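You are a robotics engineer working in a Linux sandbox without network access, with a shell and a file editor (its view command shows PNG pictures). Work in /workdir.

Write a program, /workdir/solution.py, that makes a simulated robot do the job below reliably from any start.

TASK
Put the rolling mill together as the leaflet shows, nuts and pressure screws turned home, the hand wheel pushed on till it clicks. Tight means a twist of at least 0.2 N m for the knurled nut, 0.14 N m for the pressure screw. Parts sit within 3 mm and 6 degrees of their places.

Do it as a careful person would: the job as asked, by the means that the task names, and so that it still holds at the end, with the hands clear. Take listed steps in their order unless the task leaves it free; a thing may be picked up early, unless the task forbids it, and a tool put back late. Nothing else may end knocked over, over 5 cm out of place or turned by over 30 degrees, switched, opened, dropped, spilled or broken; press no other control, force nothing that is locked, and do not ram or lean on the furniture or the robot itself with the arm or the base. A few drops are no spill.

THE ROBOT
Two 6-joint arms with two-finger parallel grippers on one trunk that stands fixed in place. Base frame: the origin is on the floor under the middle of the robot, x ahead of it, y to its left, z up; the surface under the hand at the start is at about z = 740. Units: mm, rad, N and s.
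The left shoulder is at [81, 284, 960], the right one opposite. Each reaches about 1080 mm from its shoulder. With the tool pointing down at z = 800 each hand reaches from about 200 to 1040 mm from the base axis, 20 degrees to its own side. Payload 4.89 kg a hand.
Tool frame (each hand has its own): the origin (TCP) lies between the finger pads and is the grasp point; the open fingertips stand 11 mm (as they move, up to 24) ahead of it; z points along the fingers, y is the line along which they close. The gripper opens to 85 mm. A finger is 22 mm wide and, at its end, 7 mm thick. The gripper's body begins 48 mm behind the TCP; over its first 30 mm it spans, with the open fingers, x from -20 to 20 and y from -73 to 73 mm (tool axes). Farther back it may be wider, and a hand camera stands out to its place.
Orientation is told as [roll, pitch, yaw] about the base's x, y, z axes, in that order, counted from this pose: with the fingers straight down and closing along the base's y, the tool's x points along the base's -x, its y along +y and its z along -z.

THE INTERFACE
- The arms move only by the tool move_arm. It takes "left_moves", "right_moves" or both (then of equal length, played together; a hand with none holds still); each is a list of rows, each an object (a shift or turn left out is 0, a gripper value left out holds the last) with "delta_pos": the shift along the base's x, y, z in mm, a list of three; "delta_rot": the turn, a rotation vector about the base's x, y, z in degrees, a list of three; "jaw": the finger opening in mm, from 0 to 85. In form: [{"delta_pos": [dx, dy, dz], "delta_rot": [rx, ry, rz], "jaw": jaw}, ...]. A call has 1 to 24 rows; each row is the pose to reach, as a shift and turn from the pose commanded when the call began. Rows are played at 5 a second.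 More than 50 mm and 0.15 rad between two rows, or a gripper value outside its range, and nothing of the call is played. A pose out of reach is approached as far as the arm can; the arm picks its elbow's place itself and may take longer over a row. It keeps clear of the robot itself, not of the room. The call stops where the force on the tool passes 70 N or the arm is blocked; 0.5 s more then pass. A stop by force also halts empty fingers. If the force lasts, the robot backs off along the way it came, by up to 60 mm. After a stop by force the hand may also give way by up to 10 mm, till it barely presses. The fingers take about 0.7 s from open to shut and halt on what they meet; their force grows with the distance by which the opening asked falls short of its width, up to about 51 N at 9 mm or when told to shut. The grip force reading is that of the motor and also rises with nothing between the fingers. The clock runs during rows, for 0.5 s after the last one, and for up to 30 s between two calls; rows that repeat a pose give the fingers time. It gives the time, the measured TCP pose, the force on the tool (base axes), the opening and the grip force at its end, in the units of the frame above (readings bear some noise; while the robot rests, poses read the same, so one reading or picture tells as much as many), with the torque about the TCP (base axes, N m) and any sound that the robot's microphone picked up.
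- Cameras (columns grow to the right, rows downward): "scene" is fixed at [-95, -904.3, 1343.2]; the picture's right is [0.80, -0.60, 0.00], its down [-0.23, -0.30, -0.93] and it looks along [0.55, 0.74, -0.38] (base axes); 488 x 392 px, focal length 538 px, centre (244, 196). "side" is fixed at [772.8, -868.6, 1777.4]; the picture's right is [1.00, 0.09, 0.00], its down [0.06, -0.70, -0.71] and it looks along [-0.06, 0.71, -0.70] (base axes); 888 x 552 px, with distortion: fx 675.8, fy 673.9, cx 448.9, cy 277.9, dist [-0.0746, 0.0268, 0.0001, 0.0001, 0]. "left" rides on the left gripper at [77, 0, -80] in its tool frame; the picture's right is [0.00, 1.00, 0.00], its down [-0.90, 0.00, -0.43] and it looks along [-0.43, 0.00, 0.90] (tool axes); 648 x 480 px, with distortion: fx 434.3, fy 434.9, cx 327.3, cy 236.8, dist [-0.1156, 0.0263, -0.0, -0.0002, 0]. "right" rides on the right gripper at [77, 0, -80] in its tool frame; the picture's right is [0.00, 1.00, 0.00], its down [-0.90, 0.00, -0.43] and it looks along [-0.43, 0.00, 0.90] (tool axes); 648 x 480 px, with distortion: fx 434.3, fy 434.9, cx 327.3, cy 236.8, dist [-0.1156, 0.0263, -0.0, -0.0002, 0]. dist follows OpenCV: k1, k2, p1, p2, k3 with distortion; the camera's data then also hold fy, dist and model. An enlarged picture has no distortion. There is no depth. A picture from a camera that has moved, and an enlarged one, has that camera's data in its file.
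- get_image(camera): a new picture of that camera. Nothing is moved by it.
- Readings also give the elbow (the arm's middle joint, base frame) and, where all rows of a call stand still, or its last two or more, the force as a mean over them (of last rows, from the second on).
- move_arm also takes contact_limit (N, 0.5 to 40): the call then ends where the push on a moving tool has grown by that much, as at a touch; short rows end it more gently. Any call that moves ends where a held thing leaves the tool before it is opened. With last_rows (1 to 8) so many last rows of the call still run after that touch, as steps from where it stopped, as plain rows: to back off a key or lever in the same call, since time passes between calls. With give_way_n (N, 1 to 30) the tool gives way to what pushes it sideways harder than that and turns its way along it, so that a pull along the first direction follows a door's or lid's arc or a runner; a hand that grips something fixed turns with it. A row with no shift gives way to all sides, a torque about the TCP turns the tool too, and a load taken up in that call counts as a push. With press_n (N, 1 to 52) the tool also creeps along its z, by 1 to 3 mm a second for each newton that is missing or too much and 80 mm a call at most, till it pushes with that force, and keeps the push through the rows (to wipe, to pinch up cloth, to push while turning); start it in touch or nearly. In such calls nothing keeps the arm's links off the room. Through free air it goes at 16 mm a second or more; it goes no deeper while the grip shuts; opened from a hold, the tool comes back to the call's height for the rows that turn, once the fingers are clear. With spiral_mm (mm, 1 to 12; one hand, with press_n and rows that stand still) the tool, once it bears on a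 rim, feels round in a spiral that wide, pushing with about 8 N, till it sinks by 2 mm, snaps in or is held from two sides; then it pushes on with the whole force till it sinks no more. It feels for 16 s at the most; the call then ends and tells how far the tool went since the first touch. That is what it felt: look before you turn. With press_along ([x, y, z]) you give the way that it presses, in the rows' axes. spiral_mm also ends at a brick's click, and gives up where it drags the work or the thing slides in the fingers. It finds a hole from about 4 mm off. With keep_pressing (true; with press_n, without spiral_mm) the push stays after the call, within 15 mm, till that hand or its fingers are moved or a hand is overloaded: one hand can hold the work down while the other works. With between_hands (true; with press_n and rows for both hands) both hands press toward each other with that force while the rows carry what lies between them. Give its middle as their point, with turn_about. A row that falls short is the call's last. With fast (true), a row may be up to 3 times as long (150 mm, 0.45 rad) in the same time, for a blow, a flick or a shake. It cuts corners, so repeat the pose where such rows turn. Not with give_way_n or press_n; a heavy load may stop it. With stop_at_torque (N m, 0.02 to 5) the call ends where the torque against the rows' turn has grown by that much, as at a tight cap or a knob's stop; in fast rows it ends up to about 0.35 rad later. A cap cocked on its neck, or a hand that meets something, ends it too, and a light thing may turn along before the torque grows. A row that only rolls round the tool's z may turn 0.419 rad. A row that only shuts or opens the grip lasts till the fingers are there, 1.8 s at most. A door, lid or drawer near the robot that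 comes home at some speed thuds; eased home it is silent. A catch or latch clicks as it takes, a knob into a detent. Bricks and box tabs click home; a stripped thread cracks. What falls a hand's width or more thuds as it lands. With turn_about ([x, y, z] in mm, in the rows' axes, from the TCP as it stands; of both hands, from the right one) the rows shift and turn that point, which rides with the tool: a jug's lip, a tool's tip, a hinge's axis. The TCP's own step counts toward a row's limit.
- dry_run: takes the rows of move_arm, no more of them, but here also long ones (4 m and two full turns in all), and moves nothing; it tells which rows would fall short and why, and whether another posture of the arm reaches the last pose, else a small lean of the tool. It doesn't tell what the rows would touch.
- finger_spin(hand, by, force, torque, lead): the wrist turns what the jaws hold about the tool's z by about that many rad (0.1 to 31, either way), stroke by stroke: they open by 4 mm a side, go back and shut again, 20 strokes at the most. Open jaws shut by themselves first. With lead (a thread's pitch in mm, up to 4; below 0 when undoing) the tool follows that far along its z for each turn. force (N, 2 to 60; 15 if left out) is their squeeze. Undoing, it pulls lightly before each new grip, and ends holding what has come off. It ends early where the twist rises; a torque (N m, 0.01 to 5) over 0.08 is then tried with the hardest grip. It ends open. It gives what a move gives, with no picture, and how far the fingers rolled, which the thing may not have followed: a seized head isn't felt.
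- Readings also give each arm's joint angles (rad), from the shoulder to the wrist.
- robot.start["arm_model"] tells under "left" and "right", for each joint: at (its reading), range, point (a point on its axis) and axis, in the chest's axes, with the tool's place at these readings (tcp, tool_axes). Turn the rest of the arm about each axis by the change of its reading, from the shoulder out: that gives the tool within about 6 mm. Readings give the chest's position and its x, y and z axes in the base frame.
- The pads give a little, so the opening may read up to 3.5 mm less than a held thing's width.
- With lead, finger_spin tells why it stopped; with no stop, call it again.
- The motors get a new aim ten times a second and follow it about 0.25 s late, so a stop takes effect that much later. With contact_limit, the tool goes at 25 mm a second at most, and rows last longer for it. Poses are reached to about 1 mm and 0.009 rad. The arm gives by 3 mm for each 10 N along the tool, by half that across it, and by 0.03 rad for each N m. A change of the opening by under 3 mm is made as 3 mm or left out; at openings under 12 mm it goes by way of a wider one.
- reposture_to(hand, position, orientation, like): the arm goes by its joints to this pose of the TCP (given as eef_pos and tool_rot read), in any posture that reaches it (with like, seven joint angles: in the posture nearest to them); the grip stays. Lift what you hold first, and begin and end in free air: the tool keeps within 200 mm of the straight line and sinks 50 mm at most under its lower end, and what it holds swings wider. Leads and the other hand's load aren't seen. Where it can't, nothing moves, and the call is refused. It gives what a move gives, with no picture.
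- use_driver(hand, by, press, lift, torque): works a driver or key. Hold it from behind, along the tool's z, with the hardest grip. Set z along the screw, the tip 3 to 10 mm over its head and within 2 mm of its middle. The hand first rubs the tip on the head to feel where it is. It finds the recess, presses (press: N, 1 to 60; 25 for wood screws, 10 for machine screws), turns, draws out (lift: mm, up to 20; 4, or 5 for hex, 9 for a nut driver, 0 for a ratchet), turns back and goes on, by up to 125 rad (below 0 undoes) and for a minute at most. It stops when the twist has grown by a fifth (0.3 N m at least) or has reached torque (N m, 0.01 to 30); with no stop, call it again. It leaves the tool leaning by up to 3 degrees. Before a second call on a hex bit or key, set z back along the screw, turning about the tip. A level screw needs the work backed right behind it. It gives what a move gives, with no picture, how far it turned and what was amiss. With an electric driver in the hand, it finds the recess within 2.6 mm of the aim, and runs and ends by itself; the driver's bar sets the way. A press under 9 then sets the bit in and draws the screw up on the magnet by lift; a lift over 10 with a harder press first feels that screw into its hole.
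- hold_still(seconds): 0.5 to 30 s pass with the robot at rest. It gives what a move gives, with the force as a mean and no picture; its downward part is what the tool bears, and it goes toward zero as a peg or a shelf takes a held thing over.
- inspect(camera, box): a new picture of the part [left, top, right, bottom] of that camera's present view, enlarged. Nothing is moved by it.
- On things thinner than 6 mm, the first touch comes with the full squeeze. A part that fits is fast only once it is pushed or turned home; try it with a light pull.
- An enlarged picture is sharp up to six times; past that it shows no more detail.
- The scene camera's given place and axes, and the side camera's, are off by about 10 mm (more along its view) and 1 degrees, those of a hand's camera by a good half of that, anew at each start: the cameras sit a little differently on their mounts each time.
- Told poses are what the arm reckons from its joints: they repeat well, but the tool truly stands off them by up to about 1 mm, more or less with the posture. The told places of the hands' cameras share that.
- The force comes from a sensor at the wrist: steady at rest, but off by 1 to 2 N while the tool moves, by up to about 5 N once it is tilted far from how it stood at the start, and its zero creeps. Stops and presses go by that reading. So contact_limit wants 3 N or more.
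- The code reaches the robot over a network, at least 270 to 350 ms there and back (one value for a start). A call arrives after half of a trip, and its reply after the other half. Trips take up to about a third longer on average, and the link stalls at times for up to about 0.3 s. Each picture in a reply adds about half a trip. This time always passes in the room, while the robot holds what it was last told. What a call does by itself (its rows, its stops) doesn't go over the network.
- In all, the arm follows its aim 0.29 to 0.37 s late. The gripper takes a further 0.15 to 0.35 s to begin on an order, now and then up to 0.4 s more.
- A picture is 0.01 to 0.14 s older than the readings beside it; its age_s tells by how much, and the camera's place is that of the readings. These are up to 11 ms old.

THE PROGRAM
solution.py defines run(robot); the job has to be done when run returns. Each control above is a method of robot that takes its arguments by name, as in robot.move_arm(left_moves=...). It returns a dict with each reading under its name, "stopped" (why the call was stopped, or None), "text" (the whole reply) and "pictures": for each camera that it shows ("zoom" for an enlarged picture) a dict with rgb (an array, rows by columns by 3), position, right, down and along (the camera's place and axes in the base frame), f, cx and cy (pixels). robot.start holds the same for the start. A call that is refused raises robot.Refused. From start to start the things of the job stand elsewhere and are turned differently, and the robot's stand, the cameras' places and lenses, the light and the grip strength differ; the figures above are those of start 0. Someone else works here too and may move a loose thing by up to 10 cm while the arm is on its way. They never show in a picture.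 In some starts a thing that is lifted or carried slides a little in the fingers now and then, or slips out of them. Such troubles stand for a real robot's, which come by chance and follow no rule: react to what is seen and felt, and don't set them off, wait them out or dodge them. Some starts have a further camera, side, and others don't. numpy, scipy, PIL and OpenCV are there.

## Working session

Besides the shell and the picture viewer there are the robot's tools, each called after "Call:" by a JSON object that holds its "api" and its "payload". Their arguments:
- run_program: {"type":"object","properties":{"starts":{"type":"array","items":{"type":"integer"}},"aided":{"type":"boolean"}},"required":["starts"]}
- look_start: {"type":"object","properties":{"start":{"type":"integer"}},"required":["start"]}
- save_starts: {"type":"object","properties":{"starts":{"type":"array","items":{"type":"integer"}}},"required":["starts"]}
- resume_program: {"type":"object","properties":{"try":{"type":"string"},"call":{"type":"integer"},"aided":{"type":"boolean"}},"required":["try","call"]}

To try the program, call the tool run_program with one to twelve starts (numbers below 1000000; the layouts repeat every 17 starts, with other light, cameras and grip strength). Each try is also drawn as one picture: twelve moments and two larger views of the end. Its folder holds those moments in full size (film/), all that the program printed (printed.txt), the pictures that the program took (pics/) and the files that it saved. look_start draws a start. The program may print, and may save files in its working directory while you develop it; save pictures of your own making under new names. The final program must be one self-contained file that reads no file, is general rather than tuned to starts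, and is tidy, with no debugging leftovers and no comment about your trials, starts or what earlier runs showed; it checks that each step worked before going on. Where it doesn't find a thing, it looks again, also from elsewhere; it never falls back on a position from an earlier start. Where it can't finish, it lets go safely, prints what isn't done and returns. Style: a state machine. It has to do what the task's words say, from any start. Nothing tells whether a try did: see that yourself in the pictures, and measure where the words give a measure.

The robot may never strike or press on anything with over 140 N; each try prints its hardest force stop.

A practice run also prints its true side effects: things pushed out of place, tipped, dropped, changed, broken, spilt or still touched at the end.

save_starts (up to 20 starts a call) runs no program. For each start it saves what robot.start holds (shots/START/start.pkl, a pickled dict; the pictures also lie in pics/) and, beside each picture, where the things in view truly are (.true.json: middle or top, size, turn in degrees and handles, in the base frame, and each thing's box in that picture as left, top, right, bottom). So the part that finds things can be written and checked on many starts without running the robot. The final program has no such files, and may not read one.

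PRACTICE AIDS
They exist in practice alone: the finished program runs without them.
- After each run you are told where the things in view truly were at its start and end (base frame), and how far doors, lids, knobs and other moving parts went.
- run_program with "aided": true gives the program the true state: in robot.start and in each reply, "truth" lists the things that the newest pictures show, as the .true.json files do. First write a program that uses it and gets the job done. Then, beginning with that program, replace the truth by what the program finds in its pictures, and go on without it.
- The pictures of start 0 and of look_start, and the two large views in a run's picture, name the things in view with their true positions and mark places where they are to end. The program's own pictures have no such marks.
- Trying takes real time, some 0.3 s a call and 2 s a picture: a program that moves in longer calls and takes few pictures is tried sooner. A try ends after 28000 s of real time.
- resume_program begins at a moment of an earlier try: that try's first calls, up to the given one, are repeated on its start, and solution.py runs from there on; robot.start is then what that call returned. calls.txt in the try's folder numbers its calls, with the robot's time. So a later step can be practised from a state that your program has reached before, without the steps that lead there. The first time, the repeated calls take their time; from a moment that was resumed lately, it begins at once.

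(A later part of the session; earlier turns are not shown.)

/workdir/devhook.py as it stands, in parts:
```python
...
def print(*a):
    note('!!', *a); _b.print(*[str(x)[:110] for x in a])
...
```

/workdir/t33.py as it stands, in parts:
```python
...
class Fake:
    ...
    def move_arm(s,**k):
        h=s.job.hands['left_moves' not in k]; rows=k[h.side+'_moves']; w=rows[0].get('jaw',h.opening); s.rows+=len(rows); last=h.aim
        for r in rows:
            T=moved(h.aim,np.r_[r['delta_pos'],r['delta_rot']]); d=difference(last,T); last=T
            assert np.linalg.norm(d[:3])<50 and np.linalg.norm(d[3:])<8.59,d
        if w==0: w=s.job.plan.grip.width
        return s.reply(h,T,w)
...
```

View /workdir/view/a.png

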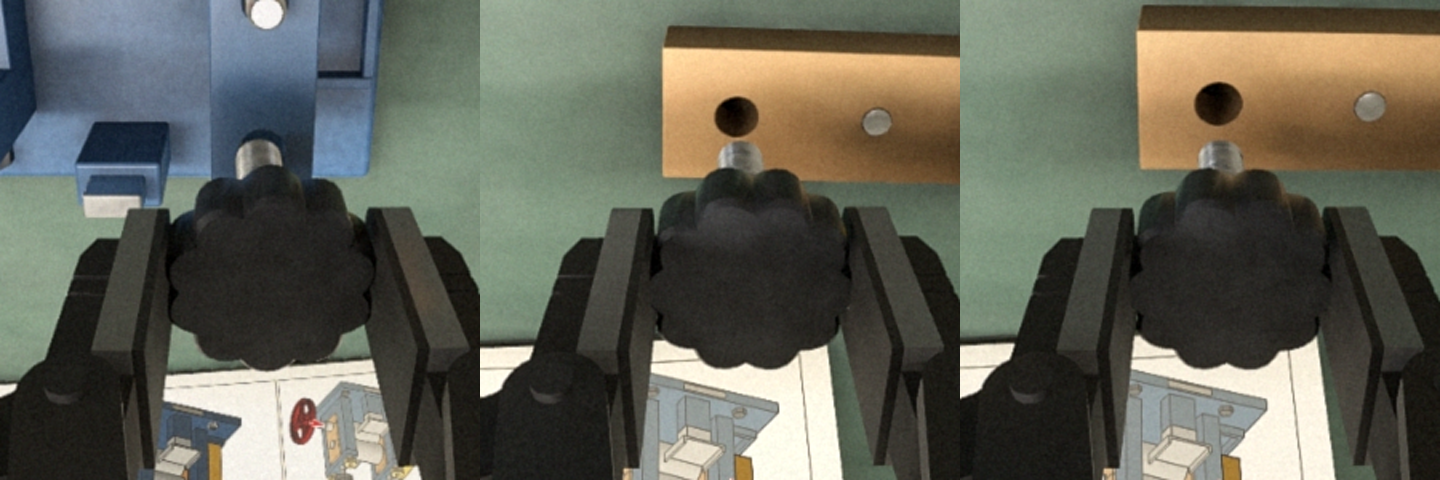

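```bash
cd /workdir && cat > solution.py <<'E'
import numpy as np
def show(tag, r):
    print(tag, r['left_eef_pos'][2], round(np.degrees(r['left_tool_rot'][2]), 1), 'Fz', r['left_ft_force'][2], 'T', r['left_wrist_torque'][2], 'w', r['left_grip_width'], (r.get('stopped') or '')[:30], [(t['centre'][2], t['yaw']) for t in r.get('truth', []) if 'plate' in t['name'] and t['centre'][2] > 800])
    return r
def go(robot, d, n, rot=0, **k):
    return robot.move_arm(left_moves=[{'delta_pos': (np.array(d, float) * (i + 1) / n).tolist(), 'delta_rot': [0, 0, rot * (i + 1) / n]} for i in range(n)], **k)
def run(robot):
    show('start', robot.start)
    show('up', go(robot, (0, 0, 3), 2))
    for i in range(8):
        show('turn', go(robot, (0, 0, 0), 1, 3))
    show('up', go(robot, (0, 0, 10), 2))
E
```

```text
(no output)
```

Call:
{"api": "resume_program", "payload": {"try": "043_start0", "call": 94, "aided": true}}

```text
start 0: the program ran to its end; ended at 223 s after 10 calls; force stops 0; side effects: mill screw0 is still touched; picture: runs/046_start0/film.png
truly, at the start (base frame, mm): saddle bearing middle [531.0, 238.0, 750.0], turned -106.0 degrees; saddle bearing middle [516.0, 298.0, 750.0], turned -116.0 degrees; double bearing middle [611.0, 347.0, 760.0], turned -81.0 degrees; double bearing middle [897.0, 327.0, 760.0], turned 12.0 degrees; arch bearing middle [838.0, 159.0, 756.0], turned -93.0 degrees; arch bearing middle [704.0, 203.0, 756.0], turned -90.0 degrees; long roller middle [707.0, -240.0, 768.0], turned 0.0 degrees; short roller middle [793.0, -224.0, 768.0], turned -180.0 degrees; bridge plate middle [685.0, 421.0, 746.0], turned -18.0 degrees; bridge plate middle [516.0, 395.0, 746.0], turned 164.0 degrees; feed table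 middle [506.0, 141.0, 756.0], turned -46.0 degrees; feed table middle [548.0, -20.0, 756.0], turned 142.0 degrees; gear guard middle [841.0, 441.0, 799.0], turned 134.0 degrees; knurled nut middle [477.0, -107.0, 747.0], turned -65.0 degrees; knurled nut middle [871.0, -28.0, 747.0], turned -56.0 degrees; knurled nut middle [617.0, 289.0, 747.0], turned 4.0 degrees
truly, at the end (base frame, mm): saddle bearing middle [531.0, 238.0, 750.0], turned -106.0 degrees; saddle bearing middle [516.0, 298.0, 750.0], turned -116.0 degrees; double bearing middle [611.0, 347.0, 760.0], turned -81.0 degrees; double bearing middle [897.0, 327.0, 760.0], turned 12.0 degrees; arch bearing middle [838.0, 159.0, 756.0], turned -93.0 degrees; arch bearing middle [704.0, 203.0, 756.0], turned -90.0 degrees; long roller middle [707.0, -240.0, 768.0], turned 0.0 degrees; short roller middle [793.0, -224.0, 768.0], turned -180.0 degrees; bridge plate middle [685.0, 421.0, 746.0], turned -18.0 degrees; bridge plate middle [700.0, 102.0, 883.0], turned 91.0 degrees; feed table middle [506.0, 141.0, 756.0], turned -46.0 degrees; feed table middle [548.0, -20.0, 756.0], turned 142.0 degrees; gear guard middle [841.0, 441.0, 799.0], turned 134.0 degrees; knurled nut middle [477.0, -107.0, 747.0], turned -65.0 degrees; knurled nut middle [871.0, -28.0, 747.0], turned -56.0 degrees; knurled nut middle [617.0, 289.0, 747.0], turned 4.0 degrees
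start 943.2 2.1 Fz 0.9 T 0.03 w 34.7 stopped in row 4 (left hand):  [(883.0, 90.0)]
up 945.2 2.1 Fz -2.4 T 0.02 w 34.7  [(885.0, 90.0)]
turn 945.4 4.9 Fz -2.2 T -0.02 w 34.7  [(885.0, 91.0)]
turn 945.5 7.2 Fz -2.7 T -0.52 w 34.7  [(885.0, 91.0)]
turn 945.5 10.2 Fz -2.5 T -0.4 w 34.7  [(885.0, 91.0)]
turn 945.6 13.5 Fz -1.9 T -0.3 w 34.4  [(885.0, 91.0)]
turn 945.7 16.5 Fz -2.2 T -0.22 w 34.0  [(885.0, 91.0)]
turn 945.9 19.8 Fz -2.5 T -0.14 w 33.7  [(885.0, 91.0)]
turn 946.0 22.1 Fz -2.6 T -0.56 w 33.1  [(885.0, 91.0)]
turn 946.0 24.3 Fz -2.6 T -1.03 w 33.7  [(885.0, 91.0)]
up 956.4 26.2 Fz -0.4 T -0.01 w 33.7  [(883.0, 91.0)]
```

```bash
cd /workdir && ls && wc -l src/*.py && diff -ru src_v8 src | head -400
```

```text
build.py
dev.py
devhook.py
drops.py
e1.py
e10.py
e2.py
e3.py
e4.py
e5.py
e6.py
e7.py
e8.py
e9.py
ed.py
exlib.py
falls.py
final_v8.py
kin0.py
leaf.py
leaflets.pkl
lint.py
m_cal.py
m_f2.py
m_frame.py
m_joint.py
m_parts.py
m_w.py
mont.py
mounts0.pkl
mounts1.pkl
mounts2.pkl
o1.txt
o2.txt
old
pics
runs
sheet.py
shots
show.py
show2.py
solution.py
src
src_v1
src_v2
src_v3
src_v4
src_v5
src_v6
src_v7
src_v8
start0
stats.py
t1.py
t10.py
t11.py
t12.py
t13.py
t14.py
t15.py
t16.py
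t17.py
t18.py
t19.py
t2.py
t20.py
t21.py
t22.py
t23.py
t24.py
t25.py
t26.py
t27.py
t28.py
t3.py
t30.py
t31.py
t32.py
t33.py
t4.py
t5.py
t6.py
t7.py
t8.py
t9.py
tr.py
tri.py
view
x_drop.py
x_dry.py
x_flip.py
x_room.py
x_room2.py
x_screw.py
x_slip.py
x_wheel.py
   224 src/a_geometry.py
   343 src/b_parts.py
   186 src/c_vision.py
   174 src/d_arm.py
   242 src/e_bench.py
   342 src/f_search.py
   279 src/g_plan.py
   190 src/h_crew.py
   492 src/z_job.py
  2472 total
diff -ru src_v8/b_parts.py src/b_parts.py
--- src_v8/b_parts.py	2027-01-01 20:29:31.695848000 +0000
+++ src/b_parts.py	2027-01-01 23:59:15.611037261 +0000
@@ -136,6 +136,8 @@
 STEEP = (37, -37, 45, -45, 53, -53, 60, -60)
 AROUND = range(-165, 181, 15)
 FLIPS = [pose(), pose(yaw=180), pose(roll=180), pose(pitch=180)]
+# What turns a bridge plate upside down.
+OVERTURN = pose(z=12, roll=180)
 
 
 def flips(height):
@@ -186,13 +188,15 @@
 
 
 def plate():
+    """Its two faces look alike, but its thread takes a screw from above only."""
     holes = [mark(circle(radius, (x, 0), 16), level, facing) for x, radius in ((-35, 4.75), (0, 5.5), (35, 4.75))
              for level, facing in ((12, 1), (0, -1))]
     grips = pinches(7 * Z, Y, 24, -Z, SLIGHT, (4.5, 3, 1, -1))
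     grips += pinches(7 * Z, Y, 24, -Z, (40, -40, 45, -45, 50, -50), (-3, -5), 4, False)
+    grips += [Grip(OVERTURN @ grip.tool, grip.width, grip.cost, False) for grip in grips]
     grips += pinches(6 * Z, Z, 12, -Y, (0, 20, -20), (2, -3), 4, False)
-    return Kind("bridge plate", Shape([box(-48, 48, -12, 12, 0, 12)], holes, spacing=1.2), (BLUE,), [-Z, Y],
-                flips(12), grips=grips)
+    return Kind("bridge plate", Shape([box(-48, 48, -12, 12, 0, 12)], holes, spacing=1.2), (BLUE,), [-Z, Y, X],
+                grips=grips)
 
 
 def nut():
@@ -297,6 +301,7 @@
 
     way: the direction in which it goes in; entry: how far before the seat it can first touch the mill;
     rim: how far before the seat it has to find its guide; slack: how far it may slide home by itself.
+    gauges: for a screw that is only tried in its thread and taken out again, the step of the plate with that thread.
     """
     kind: Kind
     seat: np.ndarray
@@ -305,6 +310,7 @@
     slack: float = 0.0
     thread: Thread = None
     way: np.ndarray = field(default_factory=lambda: -Z)
+    gauges: "Step" = None
 
     @property
     def clicks(self):
diff -ru src_v8/z_job.py src/z_job.py
--- src_v8/z_job.py	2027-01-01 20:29:31.695895970 +0000
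+++ src/z_job.py	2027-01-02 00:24:07.521389628 +0000
@@ -16,6 +16,7 @@
     choose > approach > grasp > carry > align > insert > (screw_home) > release > verify, and at last review > finish.
     A part that can't be fitted as it lies goes from grasp to put_down and back to choose.
     verify calls for push_home or regrip where a part is not home yet.
+    A bridge plate that has fallen is gauged with a screw: insert > feel_thread > withdraw > put_back > judge_plate.
     Any Trouble leads to recover, and from there to withdraw or put_back with a part that is still held,
     or to search and rummage for one that is lost. A state that comes round too often leads to give_up.
     """
@@ -34,6 +35,8 @@
         self.leads, self.odd, self.rounds = [], [], 0
         # Where the step's parts did not show from close by.
         self.doubted = []
+        # A bridge plate has fallen, so either face may be up; the step that gauges one; the screw met a thread there.
+        self.tumbled, self.gauging, self.threaded = False, None, None
 
     def run(self, state):
         while state:
@@ -149,15 +152,17 @@
     # -- one part after the other
 
     def next_step(self):
-        self.step = next((step for step in self.steps if step not in self.done), None)
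+        self.step = self.gauging or next((step for step in self.steps if step not in self.done), None)
         self.plan, self.at_mill, self.fitting, self.tight, self.doubted = None, False, None, False, []
-        self.visits = Counter({self.review: self.visits[self.review]})
+        self.visits = Counter({state: self.visits[state] for state in (self.review, self.judge_plate)})
         if self.step is None:
             return self.review
         self.planner = Planner(self.bench, self.step)
         return self.choose
 
     def choose(self):
+        if self.threaded is not None:
+            return self.judge_plate
         things = [self.fitting] if self.fitting else self.at_hand()
         if not things:
             return self.search if self.visits[self.rummage] < 5 else self.give_up
@@ -215,7 +220,7 @@
         if not self.hold.lasts or hand.tool[2, 3] > tool[2, 3] + 6:
             raise Trouble(f"the {thing.kind.name} did not reach the table")
         hand.set_jaw(max(grip.width, self.hold.width) + LET_GO)
-        self.hold, thing.place = None, goal.rest
+        self.hold, thing.place, thing.loose = None, goal.rest, True
         self.bench.things.append(thing)
         hand.glide(hand.aim @ pose(z=-STAND_OFF))
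         return self.choose
@@ -278,6 +283,8 @@
             self.seating = self.seating._replace(tool=shifted(self.hand.aim, self.short_of_seat() * self.way))
             if not self.slide_in():
                 raise Trouble(f"the {self.name} does not go in")
+        if self.step.gauges:
+            return self.feel_thread
         part = self.hold.place
         centred = angle_between(part[:3, 2], -Z) < 3 and np.linalg.norm(part[:2, 3]) < 1.5
         return self.screw_home if self.step.thread and centred else self.release
@@ -312,6 +319,9 @@
         self.bench.things.append(self.fitting)
         if home:
             self.done[self.step] = self.fitting
+            if self.step.kind is PLATE and self.tumbled:
+                self.gauging = next(replace(step, gauges=self.step) for step in self.steps
+                                    if step.kind is SCREW and step.seat[1, 3] == self.step.seat[1, 3])
             return self.next_step
         if self.step.thread:
             return self.regrip
@@ -346,9 +356,30 @@
 
     # -- when something goes wrong
 
+    def feel_thread(self):
+        """The screw sinks through a plate that is upside down. A thread stops it, and holds it till it is undone."""
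+        self.threaded = self.short_of_seat() > self.step.thread.length / 2
+        note("threaded", self.threaded)
+        axis = pose(*(self.hand.aim @ self.hold.place)[:3, 3])
+        self.hand.follow([axis @ pose(yaw=yaw) @ inverse(axis) @ self.hand.aim for yaw in (6, 12, 18, 24)])
+        return self.withdraw
+
+    def judge_plate(self):
+        """Go on where the plate is the right way up, or else take it off to turn it over."""
+        step, threaded = self.gauging.gauges, self.threaded
+        self.gauging = self.threaded = None
+        if threaded:
+            return self.next_step
+        plate = self.done.pop(step)
+        plate.place = plate.place @ OVERTURN
+        self.next_step()
+        self.fitting = plate
+        return self.choose
+
     def recover(self):
         if self.hold and self.hold.lasts:
             return self.withdraw if self.at_mill else self.put_back
+        self.tumbled |= bool(self.hold) and self.plan.thing.kind is PLATE
         self.let_go()
         if self.step is None:
             return self.finish if self.done else self.locate_frame
@@ -372,7 +403,7 @@
         if self.hand.glide(shifted(self.hand.aim, min(0, self.short_of_seat() - self.step.entry - 10) * self.way), 10):
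             raise Trouble(f"the {self.name} did not come out")
         self.at_mill = False
-        return self.carry if self.visits[self.withdraw] % 3 else self.put_back
+        return self.carry if self.threaded is None and self.visits[self.withdraw] % 3 else self.put_back
 
     def put_back(self):
         hand, thing, grip, *_ = self.plan
```

```bash
cd /workdir && cat src/z_job.py
```

```text
# ---------------------------------------------------------------- the job

TABLE_HEIGHT = 740.0
# The push, in newtons, that ends a careful move.
TOUCH = 5.0
# How often a state may come round for one part.
PATIENCE = 15


class Job:
    """The state machine: each state is a method that returns the next state, or None at the end.

    locate_frame > calibrate_cameras > survey, then for each step of the leaflet
    choose > approach > grasp > carry > align > insert > (screw_home) > release > verify, and at last review > finish.
    A part that can't be fitted as it lies goes from grasp to put_down and back to choose.
    verify calls for push_home or regrip where a part is not home yet.
    A bridge plate that has fallen is gauged with a screw: insert > feel_thread > withdraw > put_back > judge_plate.
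    Any Trouble leads to recover, and from there to withdraw or put_back with a part that is still held,
    or to search and rummage for one that is lost. A state that comes round too often leads to give_up.
    """

    def __init__(self, robot):
        self.robot = robot
        self.hands = [Hand(robot, side) for side in ("left", "right")]
        self.hand = self.hands[1]
        self.steps = leaflet()
        self.done = {}
        self.visits = Counter()
        self.bench = self.crew = self.step = self.planner = self.plan = self.hold = self.seating = None
        # The step's part is in the mill or right before it; that part on the map; its thread has come tight.
        self.at_mill, self.fitting, self.tight = False, None, False
        # Where something was last lost, what else looked odd, and how often the bench was searched for it.
        self.leads, self.odd, self.rounds = [], [], 0
        # Where the step's parts did not show from close by.
        self.doubted = []
        # A bridge plate has fallen, so either face may be up; the step that gauges one; the screw met a thread there.
        self.tumbled, self.gauging, self.threaded = False, None, None

    def run(self, state):
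        while state:
            state = self.advance(state)

    def advance(self, state):
        self.visits[state] += 1
        if self.visits[state] > PATIENCE:
            return self.give_up
        try:
            return state()
        except (Trouble, self.robot.Refused) as trouble:
            print(f"Setback: {trouble}")
            return self.recover

    @property
    def name(self):
        return self.step.kind.name

    @property
    def way(self):
        return self.bench.frame.place[:3, :3] @ self.step.way

    @property
    def fastened(self):
        if self.step.clicks:
            return any(hand.clicked for hand in self.hands)
        return self.tight or not self.step.thread

    def at_hand(self):
        """The loose parts that would do for the step."""
        return [thing for thing in self.bench.things if thing.loose and thing.kind is self.step.kind]

    def lacking(self):
        """The kinds of which fewer are known than the job has."""
        known = [thing.kind for thing in self.bench.things]
        wanted = [*HOLDERS, *(step.kind for step in self.steps)]
        return [kind for kind in [*HOLDERS, *PARTS] if known.count(kind) < wanted.count(kind)]

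    def loose_kinds(self):
        """What may turn up on the table."""
        lacking = self.lacking()
        packed = [kind for holder in HOLDERS if holder in lacking for kind, _ in holder.contents]
        to_do = [step.kind for step in self.steps if step not in self.done]
        return [kind for kind in [*HOLDERS, *PARTS]
                if kind not in packed and (kind in lacking or kind in to_do and kind.stand is None)]

    def forget(self, thing):
        if thing in self.bench.things:
            self.bench.things.remove(thing)

    # -- getting to know the bench

    def spot_frame(self):
        """Roughly where the frame stands, as the hands see it while they turn on the spot."""
        homes = [hand.aim for hand in self.hands]
        for yaw in (60, -60, 0):
            spot = blue_patch([hand.look() for hand in self.hands], TABLE_HEIGHT)
            if spot is not None:
                return spot
            for hand, home in zip(self.hands, homes):
                hand.glide(moved(home, (0, 0, 0, 0, 0, yaw)))
        raise Trouble("the frame is not in sight")

    def locate_frame(self):
        spot = self.spot_frame()
        self.bench = Bench(pose(*spot), self.hands)
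        self.crew = Crew(self.hands, self.bench)
        for bearing_angle in (30, 0, 60):
            picture = self.crew.view(self.hands[1], spot + 60 * Z, 450, 64, bearing_angle, but=[self.bench.frame])
            seen = picture and blue_patch([picture], TABLE_HEIGHT)
            if seen is not None:
                spot = seen
                places = [shifted(turned, spot) for turned in lying_poses(FRAME, pose())]
                frame = find_large(Sighting(picture, TABLE_HEIGHT), FRAME, places, grid(X, Y, 54, 3))
                note("frame", frame.place[:3, 3], heading(frame.place), frame.score)
                self.bench.frame.place = pose(*frame.place[:2, 3], TABLE_HEIGHT, yaw=heading(frame.place))
                if frame.score > 0.3:
                    return self.calibrate_cameras
        raise Trouble("the frame can't be made out")

    def calibrate_cameras(self):
        frame, swing = self.bench.frame, 9 * self.visits[self.recover]
        middle = frame.centre - 25 * Z
        for hand in self.hands[::-1]:
            views = []
            for jaw, elevation, bearing_angle in ((85, 50, 0), (55, 62, 65), (28, 78, 0), (45, 62, -65)):
                picture = self.crew.view(hand, middle, 330, elevation, bearing_angle + swing, jaw, [frame])
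                if picture:
                    views.append((picture, hand.opening))
            if len(views) < 3:
                raise Trouble(f"the {hand.side} camera has too few views of the frame")
            mount, place, support = calibrate(hand, views, frame.place)
            note("calibrated", hand.side, place[:3, 3], heading(place), support)
            if support < 0.45:
                raise Trouble(f"the {hand.side} camera's views of the frame don't agree")
            hand.mount, frame.place = mount, place
        return self.survey

    def look_over(self, spot, elevation=64, bearing_angle=0, upright=True):
        picture = self.crew.glance(np.r_[spot[:2], self.bench.level + 10], 340, elevation, bearing_angle)
        return self.crew.refresh(picture, self.loose_kinds(), upright) if picture else []

    def survey(self):
        self.crew.place_leaflet()
        odd = [spot for point in apply(self.bench.frame.place, SURVEY) for spot in self.look_over(point)]
        note("lacking", [kind.name for kind in self.lacking()], np.round(odd).tolist())
        for spot, bearing_angle in itertools.product(odd[:6], (35, -35)):
            if self.lacking():
                self.look_over(spot, 70, bearing_angle)
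        return self.next_step

    # -- one part after the other

    def next_step(self):
        self.step = self.gauging or next((step for step in self.steps if step not in self.done), None)
        self.plan, self.at_mill, self.fitting, self.tight, self.doubted = None, False, None, False, []
        self.visits = Counter({state: self.visits[state] for state in (self.review, self.judge_plate)})
        if self.step is None:
            return self.review
        self.planner = Planner(self.bench, self.step)
        return self.choose

    def choose(self):
        if self.threaded is not None:
            return self.judge_plate
        things = [self.fitting] if self.fitting else self.at_hand()
        if not things:
            return self.search if self.visits[self.rummage] < 5 else self.give_up
        self.planner = Planner(self.bench, self.step, 2.0 * max(0, self.visits[self.recover] - 1))
        self.plan = self.planner.plan(things)
        if self.plan is None:
            raise Trouble(f"no way is found to take the {self.name}")
        self.hand = self.plan.hand
        return self.approach

    def approach(self):
        """Stand off from the part and see where it lies now. What a search has confirmed need not show from here."""
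        hand, thing, _, pick, _ = self.plan
        self.crew.travel(hand, pick.tool @ pose(z=-STAND_OFF), pick.opening)
        sighting = self.crew.sighting(hand.look())
        seen = sighting.locate(thing.kind, thing.place, thing)
        if (other := sighting.reconsider(thing, seen, self.loose_kinds())) is not seen:
            thing.kind, thing.place, thing.score = other.kind, other.place, other.score
            return self.choose
        tool = seen.place @ inverse(thing.place) @ pick.tool
        note("seen", seen.score, difference(pick.tool, tool))
        if seen.score < 0.35:
            if any(np.linalg.norm(thing.centre - spot) < 8 for spot in self.doubted):
                return self.grasp
            self.doubted.append(thing.centre)
            raise Trouble(f"the {thing.kind.name} is not seen where it was")
        thing.place = seen.place
        self.plan = self.plan._replace(pick=pick._replace(tool=tool))
        return self.grasp if np.linalg.norm(difference(pick.tool, tool)) < 7 else self.choose

    def grasp(self):
        hand, thing, grip, pick, goal = self.plan
        if hand.glide(pick.tool, 10, contact_limit=TOUCH):
            raise Trouble(f"the fingers met something over the {thing.kind.name}")
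        hand.set_jaw(0)
        if not grip.width - 4.5 < hand.opening < max(grip.width + 4, pick.opening - 10):
            raise Trouble(f"the fingers missed the {thing.kind.name}")
        thing.place = pick.tool @ inverse(grip.tool)
        yaws = np.linspace(0, -pick.skew, abs(pick.skew) // 7 + 1)
        self.forget(thing)
        self.hold = Hold(hand, self.bench, thing.kind.shape, [thing.turned(yaw) for yaw in yaws])
        thing.place = hand.tool @ self.hold.place
        self.at_mill, self.fitting = False, None
        if hand.glide(raised(hand.aim, 40), 15):
            raise Trouble(f"the {thing.kind.name} did not come up")
        return self.carry if goal is None else self.put_down

    def put_down(self):
        hand, thing, grip, _, goal = self.plan
        self.crew.travel(hand, raised(goal.release @ inverse(self.hold.place), 40), load=self.hold)
        self.hold.follow(hand.look())
        tool = goal.release @ inverse(self.hold.place)
        hand.glide(raised(tool, 25), 10, contact_limit=TOUCH)
        hand.glide(raised(tool, -3), 5, contact_limit=TOUCH)
        if not self.hold.lasts or hand.tool[2, 3] > tool[2, 3] + 6:
            raise Trouble(f"the {thing.kind.name} did not reach the table")
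        hand.set_jaw(max(grip.width, self.hold.width) + LET_GO)
        self.hold, thing.place, thing.loose = None, goal.rest, True
        self.bench.things.append(thing)
        hand.glide(hand.aim @ pose(z=-STAND_OFF))
        return self.choose

    def carry(self):
        self.seating = self.planner.seating(self.hand, self.hold.place, self.plan.grip.width, 0.7)
        if self.seating is None:
            raise Trouble(f"the {self.name} can't be fitted as it is held")
        self.crew.travel(self.hand, shifted(self.seating.tool, -(self.step.entry + 10) * self.way), load=self.hold)
        self.at_mill = True
        return self.align

    def line_up(self, back, tolerance):
        """Bring the part on the line to its seat, as the camera sees both. Returns False if that needs a new plan."""
        for _ in range(3):
            picture = self.hand.look()
            if not self.hold.in_view(picture):
                break
            if self.hold.follow(picture) > 2.5:
                return False
            part = picture.tool @ self.hold.place
            frame = self.crew.frame_in(picture, (self.hold.shape, part))
            seat = pose(*apply(frame, self.step.seat[:3, 3]), yaw=heading(frame)) @ self.seating.turn
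            self.seating = self.seating._replace(tool=seat @ inverse(self.hold.place))
            error = difference(part, shifted(seat, -back * self.way))
            note("error", error)
            if self.hand.joints(shifted(self.seating.tool, -(self.step.entry + 7) * self.way)) is None:
                return False
            if np.linalg.norm(np.cross(error[:3], self.way)) < tolerance and np.linalg.norm(error[3:]) < 1:
                break
            self.draw_near(back)
        return True

    def draw_near(self, back):
        if self.hand.glide(shifted(self.seating.tool, -back * self.way), 10, contact_limit=TOUCH):
            raise Trouble(f"the {self.name} was stopped before its seat")

    def align(self):
        if not self.line_up(self.step.entry + 10, 1.5):
            return self.withdraw
        self.draw_near(self.step.rim + 5)
        return self.insert if self.line_up(self.step.rim + 5, 0.6) else self.withdraw

    def short_of_seat(self):
        return difference(self.hand.tool, self.seating.tool)[:3] @ self.way

    def slide_in(self):
        """Move the part along its way till it meets something. Returns whether it has found its guide."""
        self.hand.glide(shifted(self.seating.tool, (-self.seating.drop or 2) * self.way), 5, contact_limit=TOUCH + 2)
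        note("short", self.short_of_seat())
        if not self.hold.lasts:
            raise Trouble(f"the {self.name} left the fingers")
        return self.short_of_seat() < self.step.guided

    def insert(self):
        for hand in self.hands:
            hand.clicked = False
        if not self.slide_in():
            self.hand.press(self.way, [12], spiral_mm=4)
            self.seating = self.seating._replace(tool=shifted(self.hand.aim, self.short_of_seat() * self.way))
            if not self.slide_in():
                raise Trouble(f"the {self.name} does not go in")
        if self.step.gauges:
            return self.feel_thread
        part = self.hold.place
        centred = angle_between(part[:3, 2], -Z) < 3 and np.linalg.norm(part[:2, 3]) < 1.5
        return self.screw_home if self.step.thread and centred else self.release

    def screw_home(self):
        """Turn till it is tight. A part that stays tight above its seat is cocked, and is turned off again."""
        self.hold = None
        self.tight = any(self.hand.spin(31, self.step.thread) for _ in range(5))
        note("short", self.short_of_seat())
        if self.tight and self.visits[self.regrip] and self.short_of_seat() > 3:
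            self.tight = False
            self.hand.spin(-7, self.step.thread)
        return self.release

    def release(self):
        self.hand.set_jaw(self.plan.grip.width + 8)
        self.hold = None
        if self.hand.glide(self.step.leaving(self.hand.aim)):
            raise Trouble(f"the hand was stopped as it left the {self.name}")
        return self.verify

    def verify(self):
        """See how the part sits, and choose what is still to be done to it."""
        self.forget(self.fitting)
        short = self.crew.find_in_seat(self.step, self.hand)
        if short is None:
            self.at_mill, self.fitting, self.tight = False, None, False
            raise Trouble(f"the {self.name} is not in its seat")
        home = short < HOME and self.fastened
        place = shifted(self.bench.frame.place @ self.step.seat, -(0 if home else short) * self.way)
        self.fitting = Thing(self.step.kind, place, loose=False)
        self.bench.things.append(self.fitting)
        if home:
            self.done[self.step] = self.fitting
            if self.step.kind is PLATE and self.tumbled:
                self.gauging = next(replace(step, gauges=self.step) for step in self.steps
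                                    if step.kind is SCREW and step.seat[1, 3] == self.step.seat[1, 3])
            return self.next_step
        if self.step.thread:
            return self.regrip
        return self.push_home if self.visits[self.push_home] < 3 and self.planner.push(self.fitting) else self.choose

    def regrip(self):
        """Take a threaded part that stands on its thread from straight above."""
        turning = self.planner.turning()
        if turning is None:
            raise Trouble(f"no hand can turn the {self.name}")
        self.hand, grip, self.seating = turning
        self.plan = Plan(self.hand, self.fitting, grip, None, None)
        short = difference(self.fitting.place, self.bench.frame.place @ self.step.seat)[:3] @ self.way
        self.crew.travel(self.hand, raised(self.seating.tool, self.step.entry + 10), grip.width + 8)
        frame = self.crew.frame_in(self.hand.look(), (self.step.kind.shape, self.fitting.place))
        error = apply(frame, self.step.seat[:3, 3]) - apply(self.bench.frame.place, self.step.seat[:3, 3])
        self.seating = self.seating._replace(tool=shifted(self.seating.tool, error))
        self.draw_near(short)
        return self.screw_home

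    def push_home(self):
        """Push the part into its seat with the fingertips."""
        self.hand, push = self.planner.push(self.fitting)
        self.crew.travel(self.hand, push.tool @ pose(z=-30), 13)
        if self.hand.glide(push.tool, 10, contact_limit=TOUCH):
            raise Trouble(f"the fingers met something before the {self.name}")
        self.hand.glide(shifted(push.tool, 12 * self.way), 4, contact_limit=TOUCH)
        self.hand.press(self.way, (20, 35, 44, 52) if self.step.clicks else (15,))
        self.hand.glide(push.tool, 10)
        self.hand.glide(push.tool @ pose(z=-30))
        return self.verify

    # -- when something goes wrong

    def feel_thread(self):
        """The screw sinks through a plate that is upside down. A thread stops it, and holds it till it is undone."""
        self.threaded = self.short_of_seat() > self.step.thread.length / 2
        note("threaded", self.threaded)
        axis = pose(*(self.hand.aim @ self.hold.place)[:3, 3])
        self.hand.follow([axis @ pose(yaw=yaw) @ inverse(axis) @ self.hand.aim for yaw in (6, 12, 18, 24)])
        return self.withdraw

    def judge_plate(self):
        """Go on where the plate is the right way up, or else take it off to turn it over."""
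        step, threaded = self.gauging.gauges, self.threaded
        self.gauging = self.threaded = None
        if threaded:
            return self.next_step
        plate = self.done.pop(step)
        plate.place = plate.place @ OVERTURN
        self.next_step()
        self.fitting = plate
        return self.choose

    def recover(self):
        if self.hold and self.hold.lasts:
            return self.withdraw if self.at_mill else self.put_back
        self.tumbled |= bool(self.hold) and self.plan.thing.kind is PLATE
        self.let_go()
        if self.step is None:
            return self.finish if self.done else self.locate_frame
        if self.at_mill:
            return self.verify
        if self.plan:
            self.forget(self.plan.thing)
        return self.search

    def let_go(self):
        """Open fingers that pinch something, and lift any hand that is close to things."""
        self.hold = None
        for hand in self.hands:
            if hand.opening > 3 and hand.squeeze > 15:
                hand.set_jaw(hand.opening + 10)
            if self.bench and self.bench.room(hand, hand.angles, max(hand.opening, 0)) < 25:
                hand.glide(raised(hand.aim, 60), 10, contact_limit=2 * TOUCH)

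    def withdraw(self):
        """Back the part out, to set it in anew or, where that keeps failing, to take it anew."""
        if self.hand.glide(shifted(self.hand.aim, min(0, self.short_of_seat() - self.step.entry - 10) * self.way), 10):
            raise Trouble(f"the {self.name} did not come out")
        self.at_mill = False
        return self.carry if self.threaded is None and self.visits[self.withdraw] % 3 else self.put_back

    def put_back(self):
        hand, thing, grip, *_ = self.plan
        goal = self.planner.put_aside(hand, thing, grip) if self.visits[self.put_back] % 2 else None
        self.plan = self.plan._replace(goal=goal or Goal(0, thing.place, thing.place))
        return self.put_down

    def search(self):
        """Look for what is lost: where it was, under the hand and all over the bench, each time from another side."""
        if self.plan:
            points = self.hand.tool[:3, 3], self.plan.thing.centre
            self.leads = [np.r_[point[:2], self.bench.level] for point in points]
            self.plan, self.rounds = None, 0
        elevation, bearing_angle = ((64, 0), (54, 60), (54, -60))[self.rounds % 3]
        self.rounds, self.odd = self.rounds + 1, []
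        for spot in [*self.leads[::-1], *apply(self.bench.frame.place, SURVEY)]:
            self.odd += self.look_over(spot, elevation, bearing_angle, upright=False)
            note("lacking", [kind.name for kind in self.lacking()], np.round(self.odd).tolist())
            if not self.lacking():
                break
        return self.rummage if self.step.kind in self.lacking() else self.choose

    def rummage(self):
        """Look for a part that does not lie flat on the table: in its seat, under the hand and at the odd spots."""
        kind, seen = self.step.kind, []
        seat = apply(self.bench.frame.place, self.step.seat[:3, 3] * (1, 1, 0))
        near = any(np.linalg.norm(lead - seat) < 100 for lead in self.leads)
        if near and self.crew.find_in_seat(self.step, self.hand) is not None:
            self.at_mill = True
            return self.verify
        self.crew.place_leaflet()
        self.odd.sort(key=lambda spot: min((np.linalg.norm(spot - lead) for lead in self.leads), default=0))
        for spot in [*self.leads, *self.odd]:
            if len(seen) < 6 and all(np.linalg.norm(spot - other) > 50 for other in seen):
                seen.append(spot)
                pictures = list(itertools.islice(self.crew.examine(kind, pose(*spot) @ kind.rests[0], self.hand), 3))
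                thing = len(pictures) > 1 and find_leaning([self.crew.sighting(one) for one in pictures], kind, spot)
                note("rummage", spot, thing and (thing.score, thing.centre, thing.place[2, :3]))
                if thing:
                    self.bench.things.append(thing)
                    break
        return self.choose

    # -- the end

    def review(self):
        """Look once more at the last parts, which nothing holds down."""
        for step in self.steps[-4:-1]:
            self.forget(self.done[step])
            short = self.crew.find_in_seat(step, self.hand)
            if short is None or short > HOME:
                del self.done[step]
                self.next_step()
                self.at_mill = True
                return self.verify
            self.bench.things.append(self.done[step])
        return self.finish

    def give_up(self):
        """Set down what is held, as safely as that can still be done."""
        self.visits.clear()
        if self.hold and self.hold.lasts:
            with contextlib.suppress(Trouble, self.robot.Refused):
                if self.at_mill:
                    self.withdraw()
                self.put_back()
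                self.put_down()
        with contextlib.suppress(self.robot.Refused):
            if self.hold and self.hold.lasts:
                height = self.bench.height(self.hold.shape, self.hand.tool @ self.hold.place)
                self.hand.glide(raised(self.hand.aim, -height - 3), 5, contact_limit=TOUCH)
            self.let_go()
        return self.finish

    def finish(self):
        for hand in self.hands if self.crew else ():
            with contextlib.suppress(Trouble, self.robot.Refused):
                self.crew.park(hand)
        left = [step.kind.name for step in self.steps if step not in self.done]
        print("Not done: " + ", ".join(left) if left else "The rolling mill is put together.")
        return None


def run(robot):
    job = Job(robot)
    job.run(job.locate_frame)
```

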